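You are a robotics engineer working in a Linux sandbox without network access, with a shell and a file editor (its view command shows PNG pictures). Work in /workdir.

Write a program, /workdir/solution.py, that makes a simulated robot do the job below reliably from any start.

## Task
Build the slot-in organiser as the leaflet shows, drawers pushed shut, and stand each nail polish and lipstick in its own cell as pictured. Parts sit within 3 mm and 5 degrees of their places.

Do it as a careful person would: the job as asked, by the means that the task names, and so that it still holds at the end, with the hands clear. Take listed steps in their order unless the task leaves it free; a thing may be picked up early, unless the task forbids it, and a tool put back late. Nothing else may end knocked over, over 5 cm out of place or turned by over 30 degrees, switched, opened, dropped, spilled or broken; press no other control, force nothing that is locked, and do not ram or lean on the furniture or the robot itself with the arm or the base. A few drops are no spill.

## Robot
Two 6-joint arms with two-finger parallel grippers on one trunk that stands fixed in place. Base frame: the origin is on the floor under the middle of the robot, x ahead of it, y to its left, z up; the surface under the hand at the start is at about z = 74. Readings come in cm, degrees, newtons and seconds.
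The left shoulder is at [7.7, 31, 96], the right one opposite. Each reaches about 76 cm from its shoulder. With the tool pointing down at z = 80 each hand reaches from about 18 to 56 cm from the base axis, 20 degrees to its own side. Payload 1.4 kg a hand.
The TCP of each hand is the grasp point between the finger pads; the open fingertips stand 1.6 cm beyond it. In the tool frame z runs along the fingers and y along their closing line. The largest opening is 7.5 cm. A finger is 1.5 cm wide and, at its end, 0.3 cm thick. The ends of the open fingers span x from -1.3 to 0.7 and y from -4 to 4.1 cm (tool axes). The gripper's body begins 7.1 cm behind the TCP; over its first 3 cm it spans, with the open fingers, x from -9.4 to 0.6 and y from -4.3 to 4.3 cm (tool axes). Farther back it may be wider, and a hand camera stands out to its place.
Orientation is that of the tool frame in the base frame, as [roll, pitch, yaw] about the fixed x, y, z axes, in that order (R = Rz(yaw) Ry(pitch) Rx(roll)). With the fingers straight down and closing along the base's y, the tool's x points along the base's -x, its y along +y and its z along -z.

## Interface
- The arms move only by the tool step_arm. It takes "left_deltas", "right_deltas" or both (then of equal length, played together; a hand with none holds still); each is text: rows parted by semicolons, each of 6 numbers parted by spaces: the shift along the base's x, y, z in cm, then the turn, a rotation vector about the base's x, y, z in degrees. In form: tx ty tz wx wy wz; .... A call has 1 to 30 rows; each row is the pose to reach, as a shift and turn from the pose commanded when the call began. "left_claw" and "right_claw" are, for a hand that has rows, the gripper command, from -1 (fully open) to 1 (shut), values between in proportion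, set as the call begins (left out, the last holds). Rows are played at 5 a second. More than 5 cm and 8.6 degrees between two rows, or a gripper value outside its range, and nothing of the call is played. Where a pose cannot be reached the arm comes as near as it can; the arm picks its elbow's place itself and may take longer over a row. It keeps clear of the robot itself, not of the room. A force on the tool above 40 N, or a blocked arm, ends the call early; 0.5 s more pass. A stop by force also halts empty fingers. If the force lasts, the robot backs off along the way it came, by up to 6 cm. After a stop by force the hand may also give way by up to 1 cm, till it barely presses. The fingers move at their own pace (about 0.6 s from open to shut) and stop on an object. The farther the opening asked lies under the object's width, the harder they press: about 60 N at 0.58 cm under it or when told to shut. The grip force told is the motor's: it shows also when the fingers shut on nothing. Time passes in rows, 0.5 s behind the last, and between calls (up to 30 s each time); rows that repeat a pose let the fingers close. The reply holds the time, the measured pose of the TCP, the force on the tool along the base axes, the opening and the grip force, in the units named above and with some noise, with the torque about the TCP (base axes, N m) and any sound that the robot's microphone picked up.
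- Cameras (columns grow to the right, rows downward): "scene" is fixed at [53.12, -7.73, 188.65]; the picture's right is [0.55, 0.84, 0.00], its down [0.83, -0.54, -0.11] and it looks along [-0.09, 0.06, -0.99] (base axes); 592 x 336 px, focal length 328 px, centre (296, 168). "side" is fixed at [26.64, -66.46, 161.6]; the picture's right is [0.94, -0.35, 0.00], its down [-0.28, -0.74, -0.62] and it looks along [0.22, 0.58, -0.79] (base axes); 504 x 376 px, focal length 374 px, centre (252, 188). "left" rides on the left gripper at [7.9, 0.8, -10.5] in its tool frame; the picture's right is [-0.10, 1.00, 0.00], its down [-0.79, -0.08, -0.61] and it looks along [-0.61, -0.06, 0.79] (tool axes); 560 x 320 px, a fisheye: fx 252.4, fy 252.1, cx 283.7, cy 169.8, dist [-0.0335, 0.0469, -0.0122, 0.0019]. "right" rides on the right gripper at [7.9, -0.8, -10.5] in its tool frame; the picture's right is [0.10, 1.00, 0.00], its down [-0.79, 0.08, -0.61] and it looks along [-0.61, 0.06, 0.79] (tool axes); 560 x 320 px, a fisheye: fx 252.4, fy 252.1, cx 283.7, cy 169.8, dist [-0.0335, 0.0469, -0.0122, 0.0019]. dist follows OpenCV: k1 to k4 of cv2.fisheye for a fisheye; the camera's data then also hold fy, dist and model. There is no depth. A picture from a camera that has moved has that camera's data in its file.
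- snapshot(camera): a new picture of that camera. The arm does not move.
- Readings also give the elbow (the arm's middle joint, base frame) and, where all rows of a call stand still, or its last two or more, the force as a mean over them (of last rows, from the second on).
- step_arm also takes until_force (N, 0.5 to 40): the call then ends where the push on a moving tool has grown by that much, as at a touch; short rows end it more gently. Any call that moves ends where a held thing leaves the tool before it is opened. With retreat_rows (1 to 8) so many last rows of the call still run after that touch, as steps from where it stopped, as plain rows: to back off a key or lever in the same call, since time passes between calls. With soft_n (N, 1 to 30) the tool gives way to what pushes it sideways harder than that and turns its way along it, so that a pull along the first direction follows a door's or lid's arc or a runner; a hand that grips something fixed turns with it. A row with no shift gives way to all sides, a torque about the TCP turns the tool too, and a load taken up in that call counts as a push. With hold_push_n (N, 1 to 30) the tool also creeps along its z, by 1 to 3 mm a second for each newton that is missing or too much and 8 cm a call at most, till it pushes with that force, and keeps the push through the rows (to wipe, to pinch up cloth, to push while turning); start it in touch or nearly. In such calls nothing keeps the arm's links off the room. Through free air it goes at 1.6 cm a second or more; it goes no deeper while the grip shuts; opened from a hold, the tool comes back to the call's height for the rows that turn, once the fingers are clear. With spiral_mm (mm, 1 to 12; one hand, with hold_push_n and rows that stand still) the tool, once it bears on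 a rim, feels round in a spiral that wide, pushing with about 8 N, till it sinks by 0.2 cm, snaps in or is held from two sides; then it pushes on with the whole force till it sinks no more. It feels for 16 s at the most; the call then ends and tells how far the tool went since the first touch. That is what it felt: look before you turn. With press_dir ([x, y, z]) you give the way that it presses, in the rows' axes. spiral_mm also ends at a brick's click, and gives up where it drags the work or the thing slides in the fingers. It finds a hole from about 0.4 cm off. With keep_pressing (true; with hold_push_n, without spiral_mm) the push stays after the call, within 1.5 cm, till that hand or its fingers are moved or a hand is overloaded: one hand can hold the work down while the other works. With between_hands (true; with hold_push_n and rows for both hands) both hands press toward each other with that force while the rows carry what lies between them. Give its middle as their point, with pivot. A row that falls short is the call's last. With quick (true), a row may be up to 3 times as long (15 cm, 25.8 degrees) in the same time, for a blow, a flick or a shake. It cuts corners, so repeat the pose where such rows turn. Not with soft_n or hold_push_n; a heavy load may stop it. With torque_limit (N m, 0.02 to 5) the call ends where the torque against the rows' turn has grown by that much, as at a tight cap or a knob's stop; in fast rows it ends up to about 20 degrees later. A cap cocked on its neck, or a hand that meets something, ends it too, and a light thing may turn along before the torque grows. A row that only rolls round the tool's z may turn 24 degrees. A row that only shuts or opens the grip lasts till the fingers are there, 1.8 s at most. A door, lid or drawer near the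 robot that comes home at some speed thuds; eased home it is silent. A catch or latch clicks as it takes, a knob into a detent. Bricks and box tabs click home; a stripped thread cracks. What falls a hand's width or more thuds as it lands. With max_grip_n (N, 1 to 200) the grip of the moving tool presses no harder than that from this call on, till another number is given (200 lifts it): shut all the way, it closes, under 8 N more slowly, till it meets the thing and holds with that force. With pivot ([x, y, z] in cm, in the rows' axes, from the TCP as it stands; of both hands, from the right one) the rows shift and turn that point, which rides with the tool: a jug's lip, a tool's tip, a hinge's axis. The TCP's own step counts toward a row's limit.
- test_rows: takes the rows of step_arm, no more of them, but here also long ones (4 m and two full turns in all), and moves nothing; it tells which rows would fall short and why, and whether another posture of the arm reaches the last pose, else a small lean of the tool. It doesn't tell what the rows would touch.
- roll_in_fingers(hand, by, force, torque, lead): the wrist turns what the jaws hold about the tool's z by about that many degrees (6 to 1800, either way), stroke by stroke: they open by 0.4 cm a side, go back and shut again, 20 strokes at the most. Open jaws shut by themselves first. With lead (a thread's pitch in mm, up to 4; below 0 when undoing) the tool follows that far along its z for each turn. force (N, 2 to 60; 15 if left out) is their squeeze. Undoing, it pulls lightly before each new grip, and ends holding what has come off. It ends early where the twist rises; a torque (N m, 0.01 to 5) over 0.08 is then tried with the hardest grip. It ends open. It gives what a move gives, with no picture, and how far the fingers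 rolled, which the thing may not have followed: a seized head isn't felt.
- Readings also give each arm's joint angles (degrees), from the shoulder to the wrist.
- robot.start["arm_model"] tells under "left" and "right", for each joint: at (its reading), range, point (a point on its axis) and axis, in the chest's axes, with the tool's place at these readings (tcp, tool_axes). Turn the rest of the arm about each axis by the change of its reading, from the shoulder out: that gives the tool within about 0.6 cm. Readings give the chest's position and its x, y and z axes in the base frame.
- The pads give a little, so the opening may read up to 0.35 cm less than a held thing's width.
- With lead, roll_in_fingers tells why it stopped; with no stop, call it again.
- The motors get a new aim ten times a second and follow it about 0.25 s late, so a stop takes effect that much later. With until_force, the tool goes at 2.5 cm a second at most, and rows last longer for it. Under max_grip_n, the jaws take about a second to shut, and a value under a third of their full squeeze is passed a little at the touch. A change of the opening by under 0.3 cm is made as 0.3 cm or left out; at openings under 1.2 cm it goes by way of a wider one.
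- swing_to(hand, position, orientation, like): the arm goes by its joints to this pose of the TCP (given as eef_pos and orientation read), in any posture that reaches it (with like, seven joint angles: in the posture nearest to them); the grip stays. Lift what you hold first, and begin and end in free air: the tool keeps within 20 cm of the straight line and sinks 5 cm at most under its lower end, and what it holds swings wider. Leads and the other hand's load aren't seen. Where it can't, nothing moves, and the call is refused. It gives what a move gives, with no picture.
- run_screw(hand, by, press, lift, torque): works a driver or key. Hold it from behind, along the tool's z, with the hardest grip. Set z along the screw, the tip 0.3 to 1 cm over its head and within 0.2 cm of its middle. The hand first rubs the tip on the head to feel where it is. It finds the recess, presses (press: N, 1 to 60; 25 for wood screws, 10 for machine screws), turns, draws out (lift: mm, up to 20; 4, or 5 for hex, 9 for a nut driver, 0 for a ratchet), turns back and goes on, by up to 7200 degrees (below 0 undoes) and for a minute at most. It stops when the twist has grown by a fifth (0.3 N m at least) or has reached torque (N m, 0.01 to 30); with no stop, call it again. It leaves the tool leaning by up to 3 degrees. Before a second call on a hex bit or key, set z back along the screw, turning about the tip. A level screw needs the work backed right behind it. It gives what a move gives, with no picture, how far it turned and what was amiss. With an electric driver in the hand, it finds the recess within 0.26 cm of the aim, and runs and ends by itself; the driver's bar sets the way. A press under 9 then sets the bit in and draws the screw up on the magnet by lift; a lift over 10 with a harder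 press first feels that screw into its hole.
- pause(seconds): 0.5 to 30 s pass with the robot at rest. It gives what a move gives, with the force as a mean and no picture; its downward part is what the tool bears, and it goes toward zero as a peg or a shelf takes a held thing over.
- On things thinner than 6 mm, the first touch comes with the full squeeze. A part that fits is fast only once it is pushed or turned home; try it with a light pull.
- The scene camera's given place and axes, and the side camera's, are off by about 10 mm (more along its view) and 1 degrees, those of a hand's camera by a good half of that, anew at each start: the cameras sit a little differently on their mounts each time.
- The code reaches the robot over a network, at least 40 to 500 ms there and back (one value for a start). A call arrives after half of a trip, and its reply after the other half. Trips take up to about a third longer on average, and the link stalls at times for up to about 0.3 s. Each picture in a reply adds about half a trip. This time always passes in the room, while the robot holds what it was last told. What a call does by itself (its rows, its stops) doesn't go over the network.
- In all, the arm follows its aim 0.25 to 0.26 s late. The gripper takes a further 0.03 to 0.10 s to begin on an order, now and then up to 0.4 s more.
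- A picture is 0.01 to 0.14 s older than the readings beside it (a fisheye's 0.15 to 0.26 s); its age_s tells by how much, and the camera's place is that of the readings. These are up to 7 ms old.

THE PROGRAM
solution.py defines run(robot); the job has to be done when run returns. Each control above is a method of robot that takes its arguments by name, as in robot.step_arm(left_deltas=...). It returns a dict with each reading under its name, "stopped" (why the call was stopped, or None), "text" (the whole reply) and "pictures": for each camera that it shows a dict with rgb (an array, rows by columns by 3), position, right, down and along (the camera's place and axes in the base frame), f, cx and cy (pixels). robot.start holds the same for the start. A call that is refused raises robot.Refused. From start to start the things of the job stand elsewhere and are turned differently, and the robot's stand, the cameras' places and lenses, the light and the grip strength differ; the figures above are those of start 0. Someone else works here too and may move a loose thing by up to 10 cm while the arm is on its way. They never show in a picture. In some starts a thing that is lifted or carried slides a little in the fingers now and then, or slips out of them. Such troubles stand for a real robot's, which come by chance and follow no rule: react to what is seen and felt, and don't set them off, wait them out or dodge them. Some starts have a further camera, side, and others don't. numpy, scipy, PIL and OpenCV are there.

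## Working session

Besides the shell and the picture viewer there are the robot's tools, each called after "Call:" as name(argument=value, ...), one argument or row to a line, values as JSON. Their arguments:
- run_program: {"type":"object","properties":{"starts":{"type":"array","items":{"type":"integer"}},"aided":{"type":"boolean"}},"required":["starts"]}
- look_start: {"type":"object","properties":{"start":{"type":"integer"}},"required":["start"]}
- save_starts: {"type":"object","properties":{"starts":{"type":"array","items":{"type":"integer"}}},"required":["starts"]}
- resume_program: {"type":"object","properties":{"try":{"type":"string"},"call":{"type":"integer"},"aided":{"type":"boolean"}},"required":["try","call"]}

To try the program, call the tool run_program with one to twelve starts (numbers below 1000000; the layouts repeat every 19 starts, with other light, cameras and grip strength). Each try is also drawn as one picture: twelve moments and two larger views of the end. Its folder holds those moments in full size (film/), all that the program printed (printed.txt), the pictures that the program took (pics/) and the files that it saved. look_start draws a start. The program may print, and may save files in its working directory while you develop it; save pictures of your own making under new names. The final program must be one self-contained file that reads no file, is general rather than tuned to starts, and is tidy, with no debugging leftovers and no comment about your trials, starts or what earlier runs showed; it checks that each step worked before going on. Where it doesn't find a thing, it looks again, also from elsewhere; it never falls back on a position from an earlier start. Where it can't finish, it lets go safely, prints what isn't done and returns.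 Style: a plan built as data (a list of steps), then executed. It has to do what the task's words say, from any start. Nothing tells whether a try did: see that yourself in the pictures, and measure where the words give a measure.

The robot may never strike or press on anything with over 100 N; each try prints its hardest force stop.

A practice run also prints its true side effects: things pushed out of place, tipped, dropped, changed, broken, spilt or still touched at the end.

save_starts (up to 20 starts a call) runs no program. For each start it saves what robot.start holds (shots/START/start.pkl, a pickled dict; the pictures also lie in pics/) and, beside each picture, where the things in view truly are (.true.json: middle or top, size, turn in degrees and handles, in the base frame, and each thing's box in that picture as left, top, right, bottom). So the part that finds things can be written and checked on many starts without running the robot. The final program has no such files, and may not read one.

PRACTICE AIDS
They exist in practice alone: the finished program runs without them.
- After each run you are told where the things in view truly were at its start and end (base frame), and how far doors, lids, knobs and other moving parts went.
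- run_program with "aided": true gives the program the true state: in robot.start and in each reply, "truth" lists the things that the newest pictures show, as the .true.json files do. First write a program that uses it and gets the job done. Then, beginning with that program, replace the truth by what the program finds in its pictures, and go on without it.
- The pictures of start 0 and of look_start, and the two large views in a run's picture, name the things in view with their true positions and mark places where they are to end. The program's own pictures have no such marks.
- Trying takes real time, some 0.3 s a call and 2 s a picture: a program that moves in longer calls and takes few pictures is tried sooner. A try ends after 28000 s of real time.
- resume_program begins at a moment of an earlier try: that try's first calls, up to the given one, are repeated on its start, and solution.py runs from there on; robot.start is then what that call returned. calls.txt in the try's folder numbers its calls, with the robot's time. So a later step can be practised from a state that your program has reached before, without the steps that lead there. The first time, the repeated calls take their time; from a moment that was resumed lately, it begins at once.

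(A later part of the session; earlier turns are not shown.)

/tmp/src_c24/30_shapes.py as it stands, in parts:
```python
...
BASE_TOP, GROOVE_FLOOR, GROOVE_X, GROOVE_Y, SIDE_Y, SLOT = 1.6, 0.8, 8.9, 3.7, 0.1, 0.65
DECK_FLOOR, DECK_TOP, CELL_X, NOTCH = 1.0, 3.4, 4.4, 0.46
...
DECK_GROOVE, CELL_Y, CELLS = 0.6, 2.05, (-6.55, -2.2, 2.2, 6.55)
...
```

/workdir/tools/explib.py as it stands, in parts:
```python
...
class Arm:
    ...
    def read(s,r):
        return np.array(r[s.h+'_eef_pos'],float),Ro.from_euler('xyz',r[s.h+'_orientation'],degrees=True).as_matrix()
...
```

Call:
run_program(
  starts=[240,241,242,243,244,245,246,247,248,249,250,251],
)

```text
start 240: the program ran to its end; ended at 1542 s after 853 calls; force stops 0; side effects: none; picture: runs/067_start240/film.png
truly, at the start (base frame, cm): organiser base middle [59.9, 2.2, 75.0], turned -108.0 degrees; back panel middle [71.2, 30.9, 77.5], turned -91.0 degrees; side panel middle [66.9, 37.2, 77.5], turned -91.0 degrees; side panel middle [66.7, 24.6, 77.5], turned -91.0 degrees; small drawer middle [42.4, -8.6, 76.2], turned -95.0 degrees; small drawer middle [52.8, -37.9, 76.7], turned -88.0 degrees; top deck middle [65.4, -31.5, 76.2], turned -88.0 degrees; long divider middle [62.4, 31.0, 76.0], turned -91.0 degrees; short divider middle [58.2, 37.0, 76.0], turned -91.0 degrees; short divider middle [58.1, 25.0, 76.0], turned -91.0 degrees; short divider middle [54.0, 31.1, 76.0], turned -91.0 degrees; teal nail polish middle [49.9, -30.3, 78.5], turned 164.0 degrees; yellow nail polish middle [43.8, -23.4, 78.5], turned -88.0 degrees; blue nail polish middle [44.3, -40.8, 78.5], turned -88.0 degrees; green nail polish middle [55.0, -29.5, 78.5], turned -172.0 degrees; red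 lipstick middle [54.9, 39.5, 78.2], turned 22.0 degrees
truly, at the end (base frame, cm): organiser base middle [42.6, 0.9, 75.0], turned -91.0 degrees; back panel middle [46.3, 0.9, 77.8], turned 89.0 degrees; side panel middle [42.8, 9.8, 77.8], turned -1.0 degrees; side panel middle [42.6, -8.0, 77.8], turned -1.0 degrees; small drawer middle [41.0, -3.4, 77.8], turned -91.0 degrees; small drawer middle [41.1, 5.4, 77.8], turned -91.0 degrees; top deck middle [42.6, 1.0, 81.9], turned -91.0 degrees; long divider middle [42.6, 1.0, 82.7], turned 89.0 degrees; short divider middle [42.7, 5.4, 82.7], turned -1.0 degrees; short divider middle [42.5, -3.4, 82.7], turned -1.0 degrees; short divider middle [42.6, 1.0, 82.7], turned 179.0 degrees; teal nail polish middle [44.7, 7.4, 85.2], turned -152.0 degrees; yellow nail polish middle [44.8, 3.1, 85.2], turned -15.0 degrees; blue nail polish middle [44.6, -1.2, 85.2], turned 121.0 degrees; green nail polish middle [44.6, -5.5, 85.2], turned -144.0 degrees; red lipstick middle [40.6, 7.4, 84.9], turned 64.0 degrees
The organiser is built and filled.

start 241: the program ran to its end; ended at 1707 s after 878 calls; force stops 0; side effects: none; picture: runs/067_start241/film.png
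truly, at the start (base frame, cm): organiser base middle [49.7, -21.5, 75.0], turned -28.0 degrees; back panel middle [68.7, 16.5, 77.5], turned -90.0 degrees; side panel middle [64.3, 22.8, 77.5], turned -90.0 degrees; side panel middle [64.3, 10.2, 77.5], turned -90.0 degrees; small drawer middle [55.2, -42.5, 76.7], turned -95.0 degrees; small drawer middle [54.2, -54.4, 76.7], turned -95.0 degrees; top deck middle [67.4, -49.6, 76.2], turned -95.0 degrees; long divider middle [59.9, 16.5, 76.0], turned -90.0 degrees; short divider middle [55.7, 22.5, 76.0], turned -90.0 degrees; short divider middle [55.7, 10.5, 76.0], turned -90.0 degrees; short divider middle [51.5, 16.5, 76.0], turned -90.0 degrees; teal nail polish middle [45.9, -50.6, 78.5], turned -95.0 degrees; yellow nail polish middle [47.9, -37.4, 78.5], turned -7.0 degrees; blue nail polish middle [41.6, -39.6, 78.0], turned -33.0 degrees; green nail polish middle [46.4, -44.8, 78.5], turned -95.0 degrees; red lipstick middle [45.3, 19.4, 78.2], turned -90.0 degrees
truly, at the end (base frame, cm): organiser base middle [45.5, -10.5, 75.0], turned -134.0 degrees; back panel middle [48.1, -13.1, 77.8], turned -134.0 degrees; side panel middle [51.8, -4.2, 77.8], turned -44.0 degrees; side panel middle [39.4, -17.0, 77.8], turned -44.0 degrees; small drawer middle [41.4, -12.5, 77.8], turned -134.0 degrees; small drawer middle [47.5, -6.2, 77.8], turned -134.0 degrees; top deck middle [45.5, -10.5, 81.9], turned -134.0 degrees; long divider middle [45.5, -10.5, 82.7], turned -134.0 degrees; short divider middle [48.5, -7.4, 82.7], turned -44.0 degrees; short divider middle [42.4, -13.7, 82.7], turned 136.0 degrees; short divider middle [45.5, -10.5, 82.7], turned 136.0 degrees; teal nail polish middle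 [51.5, -7.3, 85.2], turned -107.0 degrees; yellow nail polish middle [48.6, -10.3, 85.2], turned -140.0 degrees; blue nail polish middle [45.5, -13.4, 85.2], turned 25.0 degrees; green nail polish middle [42.6, -16.6, 85.2], turned -35.0 degrees; red lipstick middle [48.7, -4.5, 84.9], turned -163.0 degrees
The organiser is built and filled.

start 242: the program ran to its end; ended at 1574 s after 708 calls; force stops 0; side effects: none; picture: runs/067_start242/film.png
truly, at the start (base frame, cm): organiser base middle [55.4, -10.1, 75.0], turned -65.0 degrees; back panel middle [63.7, 21.5, 77.5], turned -90.0 degrees; side panel middle [59.3, 27.8, 77.5], turned -90.0 degrees; side panel middle [59.3, 15.2, 77.5], turned -90.0 degrees; small drawer middle [48.9, -38.5, 76.7], turned -88.0 degrees; small drawer middle [49.9, -52.8, 76.7], turned 7.0 degrees; top deck middle [62.0, -44.0, 76.2], turned -88.0 degrees; long divider middle [54.9, 21.5, 76.0], turned -90.0 degrees; short divider middle [50.7, 27.5, 76.0], turned -90.0 degrees; short divider middle [50.7, 15.5, 76.0], turned -90.0 degrees; short divider middle [46.5, 21.5, 76.0], turned -90.0 degrees; teal nail polish middle [40.7, -47.7, 78.5], turned -88.0 degrees; yellow nail polish middle [38.0, -22.7, 78.0], turned -136.0 degrees; blue nail polish middle [34.2, -54.9, 78.0], turned 162.0 degrees; green nail polish middle [35.1, -43.5, 78.0], turned 132.0 degrees; red lipstick middle [54.8, 7.2, 77.7], turned -21.0 degrees
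truly, at the end (base frame, cm): organiser base middle [40.2, -5.4, 75.0], turned -105.0 degrees; back panel middle [43.8, -6.3, 77.8], turned -105.0 degrees; side panel middle [42.5, 3.2, 77.8], turned -15.0 degrees; side panel middle [38.0, -14.0, 77.8], turned -15.0 degrees; small drawer middle [37.6, -9.2, 77.8], turned -105.0 degrees; small drawer middle [39.8, -0.7, 77.8], turned -105.0 degrees; top deck middle [40.2, -5.3, 81.9], turned -105.0 degrees; long divider middle [40.2, -5.3, 82.7], turned -105.0 degrees; short divider middle [41.3, -1.1, 82.7], turned 165.0 degrees; short divider middle [39.1, -9.6, 82.7], turned -15.0 degrees; short divider middle [40.2, -5.3, 82.7], turned -14.0 degrees; teal nail polish middle [43.9, 0.6, 85.2], turned -11.0 degrees; yellow nail polish middle [42.8, -3.6, 85.2], turned -135.0 degrees; blue nail polish middle [41.6, -7.7, 85.2], turned 40.0 degrees; green nail polish middle [40.5, -12.0, 85.2], turned 162.0 degrees; red lipstick middle [40.0, 1.3, 84.9], turned -4.0 degrees
The organiser is built and filled.

start 243: the program ran to its end; ended at 1839 s after 842 calls; force stops 0; side effects: none; picture: runs/067_start243/film.png
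truly, at the start (base frame, cm): organiser base middle [53.4, -21.4, 75.0], turned -74.0 degrees; back panel middle [58.7, 11.5, 77.5], turned -90.0 degrees; side panel middle [54.3, 17.8, 77.5], turned -90.0 degrees; side panel middle [54.3, 5.2, 77.5], turned -90.0 degrees; small drawer middle [33.3, -27.6, 76.2], turned 57.0 degrees; small drawer middle [43.1, -57.3, 76.7], turned -89.0 degrees; top deck middle [55.8, -51.2, 76.2], turned -89.0 degrees; long divider middle [49.9, 11.5, 76.0], turned -90.0 degrees; short divider middle [45.7, 17.5, 76.0], turned -90.0 degrees; short divider middle [45.7, 5.5, 76.0], turned -90.0 degrees; short divider middle [41.5, 11.5, 76.0], turned -90.0 degrees; teal nail polish middle [39.3, -49.7, 78.5], turned 159.0 degrees; yellow nail polish middle [36.4, -40.6, 78.5], turned -77.0 degrees; blue nail polish middle [41.2, -65.9, 78.0], turned 30.0 degrees; green nail polish middle [34.4, -48.5, 78.5], turned -89.0 degrees; red lipstick middle [40.7, 19.0, 78.2], turned -54.0 degrees
truly, at the end (base frame, cm): organiser base middle [40.7, -16.4, 75.0], turned -136.0 degrees; back panel middle [43.2, -19.1, 77.8], turned -136.0 degrees; side panel middle [47.1, -10.3, 77.8], turned -46.0 degrees; side panel middle [34.3, -22.7, 77.8], turned -46.0 degrees; small drawer middle [36.4, -18.4, 77.8], turned -136.0 degrees; small drawer middle [42.7, -12.3, 77.8], turned -136.0 degrees; top deck middle [40.6, -16.5, 81.9], turned -136.0 degrees; long divider middle [40.6, -16.5, 82.7], turned -136.0 degrees; short divider middle [43.8, -13.4, 82.7], turned 134.0 degrees; short divider middle [37.5, -19.5, 82.7], turned 134.0 degrees; short divider middle [40.7, -16.5, 82.7], turned 134.0 degrees; teal nail polish middle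 [46.9, -13.4, 85.2], turned -172.0 degrees; yellow nail polish middle [43.9, -16.3, 85.2], turned -78.0 degrees; blue nail polish middle [40.6, -19.4, 85.2], turned -104.0 degrees; green nail polish middle [37.4, -22.4, 85.2], turned -45.0 degrees; red lipstick middle [44.1, -10.5, 84.9], turned -143.0 degrees
The organiser is built and filled.

start 244: the program ran to its end; ended at 1460 s after 794 calls; force stops 0; side effects: none; picture: runs/067_start244/film.png
truly, at the start (base frame, cm): organiser base middle [53.5, -10.2, 75.0], turned -134.0 degrees; back panel middle [63.7, 21.5, 77.5], turned -90.0 degrees; side panel middle [59.3, 27.8, 77.5], turned -90.0 degrees; side panel middle [59.3, 15.2, 77.5], turned -90.0 degrees; small drawer middle [47.7, -35.5, 76.7], turned -90.0 degrees; small drawer middle [47.7, -47.5, 76.7], turned -90.0 degrees; top deck middle [60.5, -41.5, 76.2], turned -90.0 degrees; long divider middle [54.9, 21.5, 76.0], turned -90.0 degrees; short divider middle [50.7, 27.5, 76.0], turned -90.0 degrees; short divider middle [50.7, 15.5, 76.0], turned -90.0 degrees; short divider middle [46.5, 21.5, 76.0], turned -90.0 degrees; teal nail polish middle [39.1, -44.4, 78.5], turned -90.0 degrees; yellow nail polish middle [37.8, -21.6, 78.0], turned 47.0 degrees; blue nail polish middle [40.5, -56.3, 78.0], turned 30.0 degrees; green nail polish middle [39.1, -38.6, 78.5], turned -90.0 degrees; red lipstick middle [34.2, 35.8, 77.7], turned -49.0 degrees
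truly, at the end (base frame, cm): organiser base middle [40.4, -6.2, 75.0], turned -107.0 degrees; back panel middle [44.0, -7.2, 77.8], turned -107.0 degrees; side panel middle [43.1, 2.3, 77.8], turned -17.0 degrees; side panel middle [37.9, -14.7, 77.8], turned -17.0 degrees; small drawer middle [40.2, -1.5, 77.8], turned -107.0 degrees; small drawer middle [37.7, -9.9, 77.8], turned -107.0 degrees; top deck middle [40.4, -6.1, 81.9], turned -107.0 degrees; long divider middle [40.4, -6.1, 82.7], turned -107.0 degrees; short divider middle [41.6, -1.9, 82.7], turned -17.0 degrees; short divider middle [39.1, -10.3, 82.7], turned -17.0 degrees; short divider middle [40.4, -6.1, 82.7], turned -16.0 degrees; teal nail polish middle [44.3, -0.5, 85.2], turned 44.0 degrees; yellow nail polish middle [43.0, -4.4, 85.2], turned 135.0 degrees; blue nail polish middle [41.8, -8.9, 85.2], turned 133.0 degrees; green nail polish middle [40.5, -12.8, 85.2], turned 118.0 degrees; red lipstick middle [40.4, 0.8, 84.9], turned -126.0 degrees
The organiser is built and filled.

start 245: the program ran to its end; ended at 1451 s after 712 calls; force stops 0; side effects: none; picture: runs/067_start245/film.png
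truly, at the start (base frame, cm): organiser base middle [54.4, -6.6, 75.0], turned -157.0 degrees; back panel middle [63.7, 31.5, 77.5], turned -90.0 degrees; side panel middle [59.3, 37.8, 77.5], turned -90.0 degrees; side panel middle [59.3, 25.2, 77.5], turned -90.0 degrees; small drawer middle [49.8, -26.5, 76.7], turned -86.0 degrees; small drawer middle [50.6, -38.5, 76.7], turned -86.0 degrees; top deck middle [63.0, -31.7, 76.2], turned -86.0 degrees; long divider middle [54.9, 31.5, 76.0], turned -90.0 degrees; short divider middle [50.7, 37.5, 76.0], turned -90.0 degrees; short divider middle [50.7, 25.5, 76.0], turned -90.0 degrees; short divider middle [46.5, 31.5, 76.0], turned -90.0 degrees; teal nail polish middle [34.0, -45.5, 78.0], turned 155.0 degrees; yellow nail polish middle [37.5, -7.2, 78.0], turned -50.0 degrees; blue nail polish middle [42.1, -41.7, 78.5], turned -86.0 degrees; green nail polish middle [41.4, -30.2, 78.5], turned -86.0 degrees; red lipstick middle [45.2, 42.9, 78.2], turned 21.0 degrees
truly, at the end (base frame, cm): organiser base middle [40.3, 1.5, 75.0], turned -91.0 degrees; back panel middle [44.0, 1.5, 77.8], turned 89.0 degrees; side panel middle [40.6, 10.4, 77.8], turned -1.0 degrees; side panel middle [40.3, -7.4, 77.8], turned -1.0 degrees; small drawer middle [38.7, -2.8, 77.8], turned -91.0 degrees; small drawer middle [38.9, 6.0, 77.8], turned -91.0 degrees; top deck middle [40.3, 1.6, 81.9], turned -91.0 degrees; long divider middle [40.3, 1.6, 82.7], turned 89.0 degrees; short divider middle [40.4, 6.0, 82.7], turned 179.0 degrees; short divider middle [40.3, -2.8, 82.7], turned -1.0 degrees; short divider middle [40.4, 1.6, 82.7], turned 179.0 degrees; teal nail polish middle [42.5, 8.1, 85.2], turned -86.0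 degrees; yellow nail polish middle [42.5, 3.7, 85.2], turned -169.0 degrees; blue nail polish middle [42.4, -0.7, 85.2], turned 17.0 degrees; green nail polish middle [42.3, -4.9, 85.2], turned -73.0 degrees; red lipstick middle [38.7, 8.1, 84.9], turned 6.0 degrees
The organiser is built and filled.

start 246: the program ran to its end; ended at 1482 s after 780 calls; force stops 0; side effects: none; picture: runs/067_start246/film.png
truly, at the start (base frame, cm): organiser base middle [58.8, -7.8, 75.0], turned 84.0 degrees; back panel middle [70.5, 24.6, 77.5], turned -92.0 degrees; side panel middle [66.3, 31.0, 77.5], turned -92.0 degrees; side panel middle [66.0, 18.4, 77.5], turned -92.0 degrees; small drawer middle [54.5, -32.1, 76.7], turned -96.0 degrees; small drawer middle [53.2, -44.1, 76.7], turned -96.0 degrees; top deck middle [66.6, -39.4, 76.2], turned -96.0 degrees; long divider middle [61.7, 24.9, 76.0], turned -92.0 degrees; short divider middle [57.7, 31.0, 76.0], turned -92.0 degrees; short divider middle [57.4, 19.0, 76.0], turned -92.0 degrees; short divider middle [53.3, 25.1, 76.0], turned -92.0 degrees; teal nail polish middle [45.0, -40.1, 78.5], turned -96.0 degrees; yellow nail polish middle [43.7, -20.4, 78.0], turned 81.0 degrees; blue nail polish middle [44.4, -45.9, 78.5], turned -96.0 degrees; green nail polish middle [45.6, -34.3, 78.5], turned -96.0 degrees; red lipstick middle [39.3, 25.4, 77.7], turned -140.0 degrees
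truly, at the end (base frame, cm): organiser base middle [41.3, 0.7, 75.0], turned -89.0 degrees; back panel middle [45.0, 0.8, 77.8], turned -89.0 degrees; side panel middle [41.3, 9.6, 77.8], turned 1.0 degrees; side panel middle [41.7, -8.2, 77.8], turned 1.0 degrees; small drawer middle [39.7, 5.1, 77.8], turned -89.0 degrees; small drawer middle [39.9, -3.7, 77.8], turned -89.0 degrees; top deck middle [41.4, 0.7, 81.9], turned -89.0 degrees; long divider middle [41.4, 0.7, 82.7], turned -89.0 degrees; short divider middle [41.3, 5.1, 82.7], turned -179.0 degrees; short divider middle [41.5, -3.7, 82.7], turned 2.0 degrees; short divider middle [41.4, 0.7, 82.7], turned 2.0 degrees; teal nail polish middle [43.0, 7.5, 85.2], turned -51.0 degrees; yellow nail polish middle [43.3, 3.2, 85.2], turned 107.0 degrees; blue nail polish middle [43.5, -1.2, 85.2], turned 9.0 degrees; green nail polish middle [43.7, -5.7, 85.2], turned -95.0 degrees; red lipstick middle [39.2, 7.3, 84.9], turned -124.0 degrees
The organiser is built and filled.

start 247: the program ran to its end; ended at 1453 s after 698 calls; force stops 0; side effects: none; picture: runs/067_start247/film.png
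truly, at the start (base frame, cm): organiser base middle [51.7, -5.2, 75.0], turned 14.0 degrees; back panel middle [63.7, 26.5, 77.5], turned -90.0 degrees; side panel middle [59.3, 32.8, 77.5], turned -90.0 degrees; side panel middle [59.3, 20.2, 77.5], turned -90.0 degrees; small drawer middle [47.7, -30.5, 76.7], turned -90.0 degrees; small drawer middle [47.7, -42.5, 76.7], turned -90.0 degrees; top deck middle [60.5, -36.5, 76.2], turned -90.0 degrees; long divider middle [54.9, 26.5, 76.0], turned -90.0 degrees; short divider middle [50.7, 32.5, 76.0], turned -90.0 degrees; short divider middle [50.7, 20.5, 76.0], turned -90.0 degrees; short divider middle [46.5, 26.5, 76.0], turned -90.0 degrees; teal nail polish middle [33.6, -36.9, 78.0], turned 130.0 degrees; yellow nail polish middle [41.2, -21.6, 78.0], turned -24.0 degrees; blue nail polish middle [33.9, -42.9, 78.0], turned -93.0 degrees; green nail polish middle [39.7, -37.6, 78.5], turned -81.0 degrees; red lipstick middle [55.0, 12.0, 77.7], turned 39.0 degrees
truly, at the end (base frame, cm): organiser base middle [39.9, 0.3, 75.0], turned -90.0 degrees; back panel middle [43.6, 0.4, 77.8], turned 90.0 degrees; side panel middle [40.0, 9.3, 77.8], turned 0.0 degrees; side panel middle [40.0, -8.5, 77.8], turned 0.0 degrees; small drawer middle [38.4, 4.8, 77.8], turned -90.0 degrees; small drawer middle [38.4, -4.0, 77.8], turned -90.0 degrees; top deck middle [39.9, 0.4, 81.9], turned -90.0 degrees; long divider middle [39.9, 0.4, 82.7], turned -90.0 degrees; short divider middle [39.9, 4.8, 82.7], turned -180.0 degrees; short divider middle [39.9, -4.0, 82.7], turned 0.0 degrees; short divider middle [39.9, 0.4, 82.7], turned 0.0 degrees; teal nail polish middle [42.0, 7.1, 85.2], turned -126.0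 degrees; yellow nail polish middle [41.9, 2.7, 85.2], turned 81.0 degrees; blue nail polish middle [41.8, -1.7, 85.2], turned -48.0 degrees; green nail polish middle [41.8, -6.0, 85.2], turned 130.0 degrees; red lipstick middle [37.8, 6.9, 84.9], turned -141.0 degrees
The organiser is built and filled.

start 248: the program ran to its end; ended at 1308 s after 698 calls; force stops 0; side effects: none; picture: runs/067_start248/film.png
truly, at the start (base frame, cm): organiser base middle [45.2, -2.8, 75.0], turned -19.0 degrees; back panel middle [58.7, 21.5, 77.5], turned -90.0 degrees; side panel middle [54.3, 27.8, 77.5], turned -90.0 degrees; side panel middle [54.3, 15.2, 77.5], turned -90.0 degrees; small drawer middle [41.2, -38.2, 76.7], turned 90.0 degrees; small drawer middle [41.5, -48.1, 76.7], turned -92.0 degrees; top deck middle [54.5, -42.6, 76.2], turned -92.0 degrees; long divider middle [49.9, 21.5, 76.0], turned -90.0 degrees; short divider middle [45.7, 27.5, 76.0], turned -90.0 degrees; short divider middle [45.7, 15.5, 76.0], turned -90.0 degrees; short divider middle [41.5, 21.5, 76.0], turned -90.0 degrees; teal nail polish middle [33.0, -44.6, 78.5], turned -92.0 degrees; yellow nail polish middle [33.4, -21.8, 78.0], turned 62.0 degrees; blue nail polish middle [32.8, -50.4, 78.5], turned -92.0 degrees; green nail polish middle [33.3, -38.8, 78.5], turned -92.0 degrees; red lipstick middle [38.4, 32.8, 78.2], turned 89.0 degrees
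truly, at the end (base frame, cm): organiser base middle [40.3, -6.0, 75.0], turned -107.0 degrees; back panel middle [43.8, -7.0, 77.8], turned -107.0 degrees; side panel middle [42.9, 2.6, 77.8], turned -17.0 degrees; side panel middle [37.8, -14.5, 77.8], turned -17.0 degrees; small drawer middle [40.1, -1.2, 77.8], turned -107.0 degrees; small drawer middle [37.5, -9.7, 77.8], turned -107.0 degrees; top deck middle [40.2, -5.9, 81.9], turned -107.0 degrees; long divider middle [40.2, -5.9, 82.7], turned 73.0 degrees; short divider middle [41.5, -1.7, 82.7], turned -17.0 degrees; short divider middle [39.0, -10.1, 82.7], turned -17.0 degrees; short divider middle [40.2, -5.9, 82.7], turned -17.0 degrees; teal nail polish middle [44.1, -0.4, 85.2], turned 41.0 degrees; yellow nail polish middle [42.8, -4.3, 85.2], turned 59.0 degrees; blue nail polish middle [41.4, -8.6, 85.2], turned 55.0 degrees; green nail polish middle [40.2, -12.6, 85.2], turned 145.0 degrees; red lipstick middle [40.3, 1.0, 84.9], turned 72.0 degrees
The organiser is built and filled.

start 249: the program ran to its end; ended at 1780 s after 1017 calls; force stops 0; side effects: none; picture: runs/067_start249/film.png
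truly, at the start (base frame, cm): organiser base middle [58.3, -0.3, 75.0], turned -169.0 degrees; back panel middle [68.7, 29.4, 77.5], turned -92.0 degrees; side panel middle [64.6, 35.9, 77.5], turned -92.0 degrees; side panel middle [64.0, 23.3, 77.5], turned -92.0 degrees; small drawer middle [54.9, -23.4, 76.7], turned -90.0 degrees; small drawer middle [54.9, -35.4, 76.7], turned -90.0 degrees; top deck middle [67.7, -29.3, 76.2], turned -90.0 degrees; long divider middle [59.9, 29.8, 76.0], turned -92.0 degrees; short divider middle [56.0, 36.0, 76.0], turned -92.0 degrees; short divider middle [55.5, 24.0, 76.0], turned -92.0 degrees; short divider middle [51.5, 30.1, 76.0], turned -92.0 degrees; teal nail polish middle [46.3, -32.3, 78.5], turned -90.0 degrees; yellow nail polish middle [46.3, -20.7, 78.5], turned -90.0 degrees; blue nail polish middle [41.4, -42.1, 78.0], turned 54.0 degrees; green nail polish middle [41.1, -28.2, 78.0], turned 155.0 degrees; red lipstick middle [54.1, 44.4, 77.7], turned 72.0 degrees
truly, at the end (base frame, cm): organiser base middle [41.3, 1.6, 75.0], turned -94.0 degrees; back panel middle [45.0, 1.4, 77.8], turned -94.0 degrees; side panel middle [42.1, 10.5, 77.8], turned -4.0 degrees; side panel middle [40.9, -7.3, 77.8], turned -4.0 degrees; small drawer middle [39.5, -2.7, 77.8], turned -94.0 degrees; small drawer middle [40.1, 6.1, 77.8], turned -94.0 degrees; top deck middle [41.4, 1.6, 81.9], turned -94.0 degrees; long divider middle [41.4, 1.6, 82.7], turned 86.0 degrees; short divider middle [41.7, 6.0, 82.7], turned 176.0 degrees; short divider middle [41.1, -2.7, 82.7], turned -4.0 degrees; short divider middle [41.4, 1.6, 82.7], turned 177.0 degrees; teal nail polish middle [43.9, 8.3, 85.2], turned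 -18.0 degrees; yellow nail polish middle [43.7, 3.7, 85.2], turned -49.0 degrees; blue nail polish middle [43.5, -0.6, 85.2], turned 65.0 degrees; green nail polish middle [43.2, -5.0, 85.2], turned -119.0 degrees; red lipstick middle [39.9, 8.2, 84.9], turned 8.0 degrees
The organiser is built and filled.

start 250: the program ran to its end; ended at 1480 s after 663 calls; force stops 0; side effects: none; picture: runs/067_start250/film.png
truly, at the start (base frame, cm): organiser base middle [50.3, -9.8, 75.0], turned -174.0 degrees; back panel middle [58.7, 21.5, 77.5], turned -90.0 degrees; side panel middle [54.3, 27.8, 77.5], turned -90.0 degrees; side panel middle [54.3, 15.2, 77.5], turned -90.0 degrees; small drawer middle [43.4, -37.1, 76.7], turned -94.0 degrees; small drawer middle [42.6, -49.1, 76.7], turned -94.0 degrees; top deck middle [55.7, -43.9, 76.2], turned -94.0 degrees; long divider middle [49.9, 21.5, 76.0], turned -90.0 degrees; short divider middle [45.7, 27.5, 76.0], turned -90.0 degrees; short divider middle [45.7, 15.5, 76.0], turned -90.0 degrees; short divider middle [41.5, 21.5, 76.0], turned -90.0 degrees; teal nail polish middle [29.1, -27.4, 78.0], turned 18.0 degrees; yellow nail polish middle [35.0, -33.8, 78.5], turned -94.0 degrees; blue nail polish middle [32.4, -47.1, 78.5], turned 71.0 degrees; green nail polish middle [34.6, -39.6, 78.5], turned -94.0 degrees; red lipstick middle [63.9, 29.0, 77.7], turned 162.0 degrees
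truly, at the end (base frame, cm): organiser base middle [39.4, -4.9, 75.0], turned -93.0 degrees; back panel middle [43.1, -5.1, 77.8], turned -93.0 degrees; side panel middle [40.1, 4.0, 77.8], turned -3.0 degrees; side panel middle [39.1, -13.8, 77.8], turned -3.0 degrees; small drawer middle [37.7, -9.3, 77.8], turned -93.0 degrees; small drawer middle [38.2, -0.4, 77.8], turned -93.0 degrees; top deck middle [39.5, -4.9, 81.9], turned -93.0 degrees; long divider middle [39.5, -4.8, 82.7], turned 87.0 degrees; short divider middle [39.7, -0.5, 82.7], turned -3.0 degrees; short divider middle [39.2, -9.2, 82.7], turned -3.0 degrees; short divider middle [39.5, -4.9, 82.7], turned -3.0 degrees; teal nail polish middle [42.0, 1.6, 85.2], turned 136.0 degrees; yellow nail polish middle [41.6, -2.6, 85.2], turned 83.0 degrees; blue nail polish middle [41.6, -7.1, 85.2], turned 145.0 degrees; green nail polish middle [41.1, -11.4, 85.2], turned -67.0 degrees; red lipstick middle [37.8, 1.6, 84.9], turned 115.0 degrees
The organiser is built and filled.

start 251: the program ran to its end; ended at 1530 s after 701 calls; force stops 0; side effects: none; picture: runs/067_start251/film.png
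truly, at the start (base frame, cm): organiser base middle [61.0, -3.2, 75.0], turned -118.0 degrees; back panel middle [68.7, 26.5, 77.5], turned -90.0 degrees; side panel middle [64.3, 32.8, 77.5], turned -90.0 degrees; side panel middle [64.3, 20.2, 77.5], turned -90.0 degrees; small drawer middle [42.3, -15.7, 76.2], turned -175.0 degrees; small drawer middle [54.8, -42.1, 76.7], turned -90.0 degrees; top deck middle [67.6, -36.1, 76.2], turned -90.0 degrees; long divider middle [59.9, 26.5, 76.0], turned -90.0 degrees; short divider middle [55.7, 32.5, 76.0], turned -90.0 degrees; short divider middle [55.7, 20.5, 76.0], turned -90.0 degrees; short divider middle [51.5, 26.5, 76.0], turned -90.0 degrees; teal nail polish middle [59.3, -50.9, 78.0], turned -52.0 degrees; yellow nail polish middle [46.2, -27.4, 78.5], turned -90.0 degrees; blue nail polish middle [39.0, -29.4, 78.0], turned -100.0 degrees; green nail polish middle [52.2, -34.1, 78.5], turned -20.0 degrees; red lipstick middle [48.7, 29.8, 78.2], turned 93.0 degrees
truly, at the end (base frame, cm): organiser base middle [42.2, -0.2, 75.0], turned -89.0 degrees; back panel middle [45.9, -0.1, 77.8], turned -89.0 degrees; side panel middle [42.1, 8.8, 77.8], turned 1.0 degrees; side panel middle [42.5, -9.0, 77.8], turned 1.0 degrees; small drawer middle [40.6, 4.1, 77.8], turned -89.0 degrees; small drawer middle [40.7, -4.6, 77.8], turned -89.0 degrees; top deck middle [42.2, -0.1, 81.9], turned -89.0 degrees; long divider middle [42.2, -0.1, 82.7], turned -89.0 degrees; short divider middle [42.1, 4.3, 82.7], turned -179.0 degrees; short divider middle [42.3, -4.5, 82.7], turned 1.0 degrees; short divider middle [42.2, -0.1, 82.7], turned -179.0 degrees; teal nail polish middle [44.2, 6.4, 85.2],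 turned 9.0 degrees; yellow nail polish middle [44.3, 2.2, 85.2], turned -32.0 degrees; blue nail polish middle [44.2, -2.2, 85.2], turned 21.0 degrees; green nail polish middle [44.4, -6.8, 85.2], turned 55.0 degrees; red lipstick middle [39.9, 6.4, 84.9], turned 109.0 degrees
The organiser is built and filled.
```

```bash
cd /workdir; cmp solution.py /tmp/final_c24a.py && cmp solution.py runs/067_start240/solution.py && echo same; cat /tmp/m062.py | cut -c1-200 | head -60; cat tools/ends.py; ls runs/067_start240; grep -n "^PLACES" -A16 src/30_shapes.py
```

```text
same
import numpy as np
# deck (x,y,yaw), teal, yellow, blue, green, red; drawers
D={209:((41.3,0,-91),(43.6,6.6),(43.5,2.1),(43.4,-2.2),(43.2,-6.4),(39.4,6.5),(39.7,-4.4),(39.8,4.4)),
210:((39.6,-4.8,-105.6),(43.2,.9),(42.2,-3.3),(41,-7.4),(39.9,-11.7),(39.2,1.9),(37,-8.7),(39.3,-.2)),
211:((41.5,1.6,-92.4),(43.9,8.2),(43.7,3.8),(43.5,-.6),(43.2,-4.9),(39.7,8.4),(39.7,-2.7),(40.1,6.1)),
212:((39.5,-5.9,-107),(43.4,-.3),(41.9,-4.3),(40.8,-8.4),(39.4,-12.8),(39.4,.9),(36.7,-9.7),(39.3,-1.3)),
213:((42.1,.1,-89.5),(44,6.7),(44.2,2.5),(44.3,-2.1),(44.3,-6.3),(40.1,6.7),(40.5,-4.3),(40.5,4.5)),
214:((40.2,0,-89.3),(42.2,6.7),(42.2,2.5),(42.3,-2.1),(42.3,-6.3),(38.1,6.5),(38.7,-4.3),(38.6,4.4)),
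215:((42.1,-.1,-90.7),(44.2,6.5),(44.3,2.2),(44.1,-2.2),(44.1,-6.6),(40.2,6.6),(40.5,-4.5),(40.6,4.3)),
216:((47.8,-12.3,-134.4),(53.9,-9.1),(50.9,-12.1),(47.9,-15.3),(44.8,-18.4),(50.8,-6.4),(43.6,-14.4),(49.8,-8.1)),
217:((38.5,-6.3,-106),(42.3,-.6),(41,-4.8),(39.9,-8.8),(38.7,-13.1),(38.3,.5),(35.8,-10.1),(38.1,-1.8)),
218:((40.5,1.2,-91),(42.7,7.7),(42.6,3.5),(42.4,-.9),(42.3,-5.3),(38.6,7.8),(38.8,-3.1),(39,5.6)),
219:((42.5,3.2,-90),(44.2,9.9),(44.6,5.4),(44.7,1.1),(44.6,-3.3),(40.5,9.6),(40.9,-1.3),(40.9,7.5)),
220:((39.7,-15.8,-137),(46,-12.8),(42.9,-15.8),(39.6,-18.8),(36.4,-21.6),(43.3,-10),(35.4,-17.6),(41.9,-11.5))}
for k,(d,*P) in D.items():
    a=np.radians(d[2]); R=np.array([[np.cos(a),-np.sin(a)],[np.sin(a),np.cos(a)]])
    L=(np.array(P)-d[:2])@R
    print(k,' '.join('(%.2f %.2f)'%tuple(p) for p in L))
"""ends.py out run... : the organiser, cut from the last film picture"""
import sys,glob,re,json
import numpy as np
from PIL import Image, ImageDraw
out=sys.argv[1]; runs=sys.argv[2:]
tiles=[]
for r in runs:
    last=Image.open(sorted(glob.glob('/workdir/runs/%s/film/*.png'%r))[-1]).convert('RGB')
    a=np.asarray(last).astype(float)
    import cv2
    h=cv2.cvtColor(np.asarray(last),cv2.COLOR_RGB2HSV).astype(int)
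    m=((h[...,1]>130)&(h[...,2]>60)&(h[...,0]>70)&(h[...,0]<150)).astype(np.float32)
    s=cv2.GaussianBlur(m,(0,0),14); y,x=np.unravel_index(np.argmax(s),s.shape)
    t=last.crop((x-52,y-56,x+60,y+44)).resize((392,350),Image.LANCZOS)
    ImageDraw.Draw(t).text((4,4),r,fill=(255,255,0)); tiles.append(t)
cols=4; rows=(len(tiles)+cols-1)//cols
M=Image.new('RGB',(392*cols,350*rows))
for i,t in enumerate(tiles): M.paste(t,(392*(i%cols),350*(i//cols)))
M.save(out)
calls.txt
film
film.png
pics
printed.txt
solution.py
202:PLACES = {"back panel": ("base", flat(0, GROOVE_Y, GROOVE_FLOOR, 0)),
203-          "left side": ("base", flat(-GROOVE_X, SIDE_Y, GROOVE_FLOOR, 90)),
204-          "right side": ("base", flat(GROOVE_X, SIDE_Y, GROOVE_FLOOR, 90)),
205-          "deck": ("base", shift(z=GROOVE_FLOOR + 6 - DECK_GROOVE)),
206-          "first drawer": ("base", shift(-4.39, -1.5, BASE_TOP)),
207-          "second drawer": ("base", shift(4.39, -1.5, BASE_TOP)),
208-          "long divider": ("deck", shift(z=DECK_FLOOR)),
209-          "left divider": ("deck", flat(-CELL_X, 0, DECK_FLOOR, 90)),
210-          "right divider": ("deck", flat(CELL_X, 0, DECK_FLOOR, 90)),
211-          "middle divider": ("deck", flat(0, 0, DECK_FLOOR, 90)),
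212-          **{name: ("deck", shift(x, CELL_Y, DECK_FLOOR)) for name, x in zip(POLISHES, CELLS)},
213-          **{name: ("deck", shift(x, -CELL_Y, DECK_FLOOR)) for name, x in zip(LIPSTICKS, CELLS)}}
214-
215-
```

```bash
cd /workdir; cat > /tmp/m067.py <<'E'
import numpy as np
# base, back, side, side, drawer, drawer, deck, long, short x3, teal, yellow, blue, green, red
D={240:[(42.6,.9),(46.3,.9),(42.8,9.8),(42.6,-8),(41,-3.4),(41.1,5.4),(42.6,1),(42.6,1),(42.7,5.4),(42.5,-3.4),(42.6,1),(44.7,7.4),(44.8,3.1),(44.6,-1.2),(44.6,-5.5),(40.6,7.4)],
241:[(45.5,-10.5),(48.1,-13.1),(51.8,-4.2),(39.4,-17),(41.4,-12.5),(47.5,-6.2),(45.5,-10.5),(45.5,-10.5),(48.5,-7.4),(42.4,-13.7),(45.5,-10.5),(51.5,-7.3),(48.6,-10.3),(45.5,-13.4),(42.6,-16.6),(48.7,-4.5)],
242:[(40.2,-5.4),(43.8,-6.3),(42.5,3.2),(38,-14),(37.6,-9.2),(39.8,-.7),(40.2,-5.3),(40.2,-5.3),(41.3,-1.1),(39.1,-9.6),(40.2,-5.3),(43.9,.6),(42.8,-3.6),(41.6,-7.7),(40.5,-12),(40,1.3)],
243:[(40.7,-16.4),(43.2,-19.1),(47.1,-10.3),(34.3,-22.7),(36.4,-18.4),(42.7,-12.3),(40.6,-16.5),(40.6,-16.5),(43.8,-13.4),(37.5,-19.5),(40.7,-16.5),(46.9,-13.4),(43.9,-16.3),(40.6,-19.4),(37.4,-22.4),(44.1,-10.5)],
244:[(40.4,-6.2),(44,-7.2),(43.1,2.3),(37.9,-14.7),(40.2,-1.5),(37.7,-9.9),(40.4,-6.1),(40.4,-6.1),(41.6,-1.9),(39.1,-10.3),(40.4,-6.1),(44.3,-.5),(43,-4.4),(41.8,-8.9),(40.5,-12.8),(40.4,.8)],
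245:[(40.3,1.5),(44,1.5),(40.6,10.4),(40.3,-7.4),(38.7,-2.8),(38.9,6),(40.3,1.6),(40.3,1.6),(40.4,6),(40.3,-2.8),(40.4,1.6),(42.5,8.1),(42.5,3.7),(42.4,-.7),(42.3,-4.9),(38.7,8.1)],
246:[(41.3,.7),(45,.8),(41.3,9.6),(41.7,-8.2),(39.7,5.1),(39.9,-3.7),(41.4,.7),(41.4,.7),(41.3,5.1),(41.5,-3.7),(41.4,.7),(43,7.5),(43.3,3.2),(43.5,-1.2),(43.7,-5.7),(39.2,7.3)],
247:[(39.9,.3),(43.6,.4),(40,9.3),(40,-8.5),(38.4,4.8),(38.4,-4),(39.9,.4),(39.9,.4),(39.9,4.8),(39.9,-4),(39.9,.4),(42,7.1),(41.9,2.7),(41.8,-1.7),(41.8,-6),(37.8,6.9)],
248:[(40.3,-6),(43.8,-7),(42.9,2.6),(37.8,-14.5),(40.1,-1.2),(37.5,-9.7),(40.2,-5.9),(40.2,-5.9),(41.5,-1.7),(39,-10.1),(40.2,-5.9),(44.1,-.4),(42.8,-4.3),(41.4,-8.6),(40.2,-12.6),(40.3,1)],
249:[(41.3,1.6),(45,1.4),(42.1,10.5),(40.9,-7.3),(39.5,-2.7),(40.1,6.1),(41.4,1.6),(41.4,1.6),(41.7,6),(41.1,-2.7),(41.4,1.6),(43.9,8.3),(43.7,3.7),(43.5,-.6),(43.2,-5),(39.9,8.2)],
250:[(39.4,-4.9),(43.1,-5.1),(40.1,4),(39.1,-13.8),(37.7,-9.3),(38.2,-.4),(39.5,-4.9),(39.5,-4.8),(39.7,-.5),(39.2,-9.2),(39.5,-4.9),(42,1.6),(41.6,-2.6),(41.6,-7.1),(41.1,-11.4),(37.8,1.6)],
251:[(42.2,-.2),(45.9,-.1),(42.1,8.8),(42.5,-9),(40.6,4.1),(40.7,-4.6),(42.2,-.1),(42.2,-.1),(42.1,4.3),(42.3,-4.5),(42.2,-.1),(44.2,6.4),(44.3,2.2),(44.2,-2.2),(44.4,-6.8),(39.9,6.4)]}
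exec(open('/workdir/src/10_geom.py').read()); exec(open('/workdir/src/30_shapes.py').read())
print(CELLS,CELL_X,CELL_Y,GROOVE_X,GROOVE_Y,SIDE_Y)
for k,P in D.items():
    P=np.array(P,float); v=P[3]-P[2]; a=np.arctan2(v[1],v[0]); R=np.array([[np.cos(a),-np.sin(a)],[np.sin(a),np.cos(a)]])
    B=(P[1:7]-P[0])@R; d=P[[6,7,10]].mean(0); L=(P[7:]-d)@R
    B[3:5]=B[3:5][np.argsort(B[3:5,0])]
    wb=np.array([(0,GROOVE_Y),(-GROOVE_X,SIDE_Y),(GROOVE_X,SIDE_Y),(-4.39,-1.5),(4.39,-1.5),(0,0)])
    wl=np.array([(0,0),(-CELL_X,0),(CELL_X,0),(0,0)]+[(x,CELL_Y) for x in CELLS]+[(CELLS[0],-CELL_Y)])
    e=np.linalg.norm(L-wl,axis=1)*10
    print(k,'yaw %.1f'%np.degrees(a),'parts max %.1f mm'%max(np.linalg.norm(B-wb,axis=1).max()*10,e[:4].max()),'bottles',e[4:].round(1))
E
python3 /tmp/m067.py; python3 tools/ends.py v/e067.png $(cd runs; ls -d 067_*)
```

```text
(-6.55, -2.2, 2.2, 6.55) 4.4 2.05 8.9 3.7 0.1
240 yaw -90.6 parts max 1.1 mm bottles [1.3 1.5 0.3 0.8 1.7]
241 yaw -134.1 parts max 1.1 mm bottles [0.8 1.1 1.2 1.9 1.7]
242 yaw -104.7 parts max 1.0 mm bottles [1.  1.1 2.5 1.6 2.8]
243 yaw -135.9 parts max 1.4 mm bottles [1.4 3.  1.6 1.4 1.9]
244 yaw -107.0 parts max 1.0 mm bottles [0.7 2.  1.3 1.7 0.6]
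245 yaw -91.0 parts max 1.0 mm bottles [0.2 1.  0.9 0.9 3.2]
246 yaw -88.7 parts max 1.0 mm bottles [3.7 2.7 2.5 1.5 1. ]
247 yaw -90.0 parts max 1.1 mm bottles [1.6 1.1 1.8 2.1 0.7]
248 yaw -106.6 parts max 1.7 mm bottles [2.  0.8 1.4 1.9 2. ]
249 yaw -93.9 parts max 1.1 mm bottles [3.  1.1 2.4 2.1 1.3]
250 yaw -93.2 parts max 1.1 mm bottles [1.  2.  1.9 1.4 1.9]
251 yaw -88.7 parts max 1.0 mm bottles [1.4 1.1 1.1 2.  1. ]
```

View /workdir/v/e067.png

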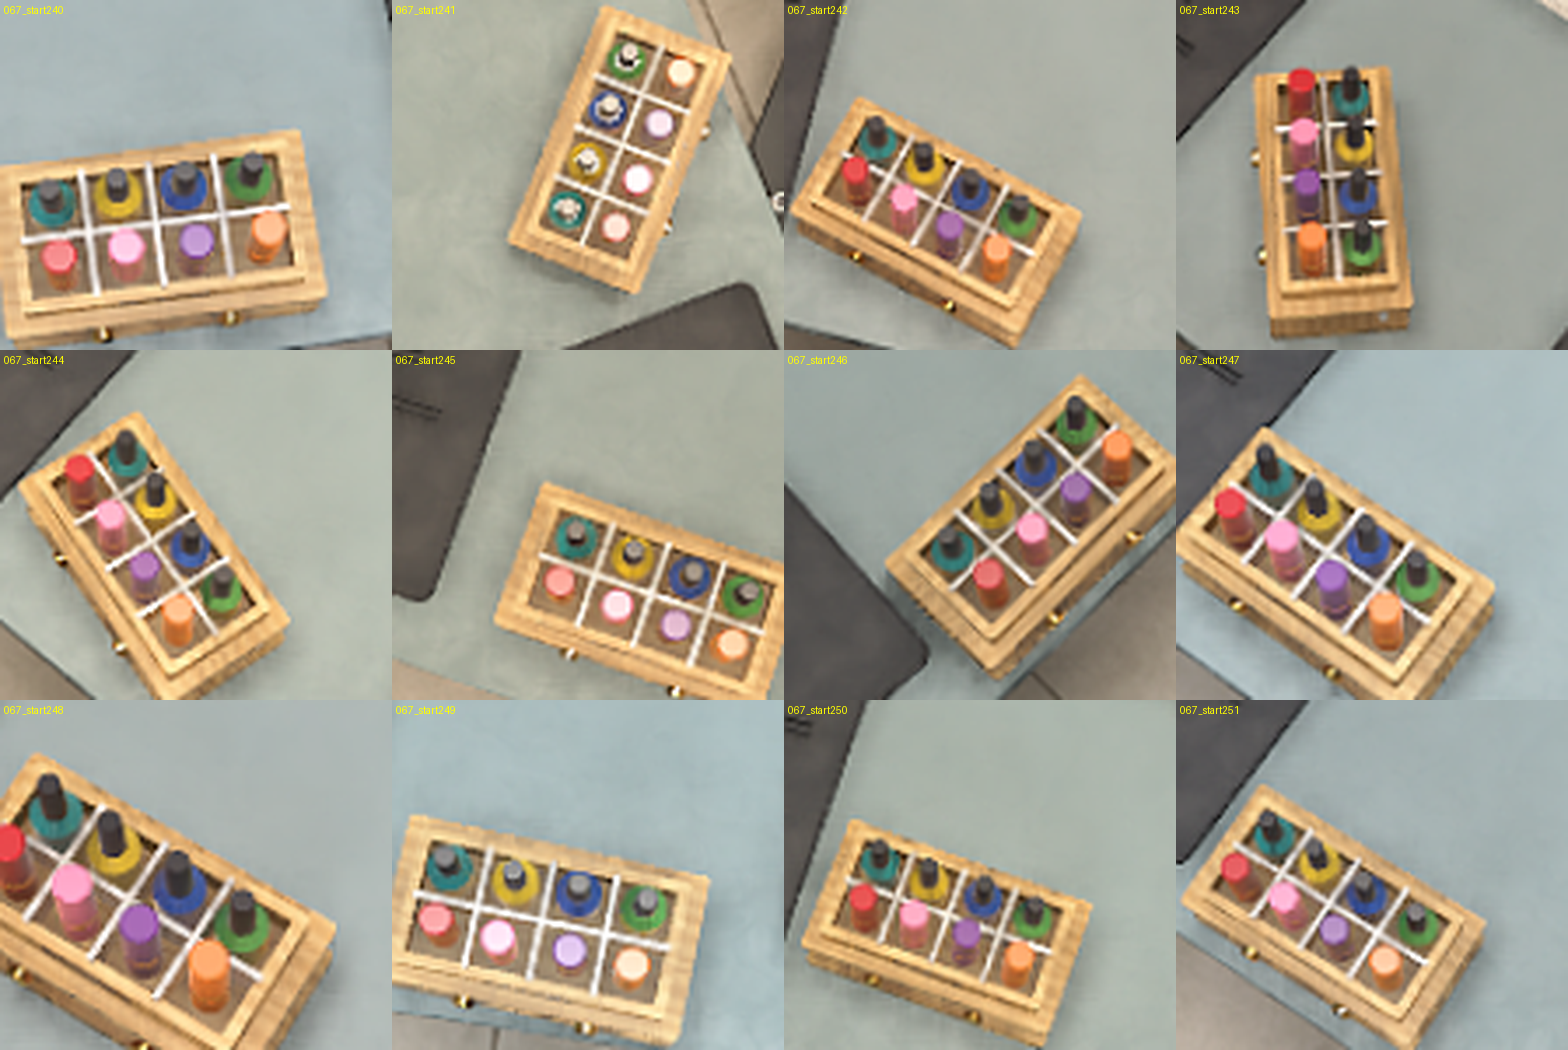

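```bash
cd /workdir; head -5 runs/067_start246/calls.txt | cut -c1-200; for r in runs/067_*; do echo $r $(grep -ci "thud" $r/calls.txt) $(grep -ci "left the tool\|slipped\|leaves" $r/calls.txt); done; ls runs/067_start246/film; grep -n "CELLS\|CELL_Y\|^DECK\|^LONG\|^SHORT" src/30_shapes.py
```

```text
1 0.1 s snapshot
2 3.0 s step_arm
3 5.7 s step_arm
4 5.8 s snapshot
5 11.9 s step_arm
runs/067_start240 0 0
runs/067_start241 0 0
runs/067_start242 0 0
runs/067_start243 0 0
runs/067_start244 0 0
runs/067_start245 0 0
runs/067_start246 0 0
runs/067_start247 0 0
runs/067_start248 0 0
runs/067_start249 0 0
runs/067_start250 0 0
runs/067_start251 0 0
00_0s.png
01_47s.png
02_112s.png
03_159s.png
04_231s.png
05_357s.png
06_503s.png
07_776s.png
08_908s.png
09_1061s.png
10_1311s.png
11_1482s.png
153:DECK_FLOOR, DECK_TOP, CELL_X, NOTCH = 1.0, 3.4, 4.4, 0.46
162:DECK = Solid("wood", [slab(21.4, 11.6, 0, DECK_FLOOR), slab(18.8, 9.4, DECK_FLOOR, DECK_TOP)],
169:LONG = Solid("white", [slab(17.7, 0.4, 0, 3)], [slab(NOTCH, 0.4, 1.5, 3, i * CELL_X) for i in (-1, 0, 1)])
170:SHORT = Solid("white", [slab(8.3, 0.4, 0, 3)], [slab(NOTCH, 0.4, 0, 1.5)])
201:DECK_GROOVE, CELL_Y, CELLS = 0.6, 2.05, (-6.55, -2.2, 2.2, 6.55)
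212:          **{name: ("deck", shift(x, CELL_Y, DECK_FLOOR)) for name, x in zip(POLISHES, CELLS)},
213:          **{name: ("deck", shift(x, -CELL_Y, DECK_FLOOR)) for name, x in zip(LIPSTICKS, CELLS)}}
```

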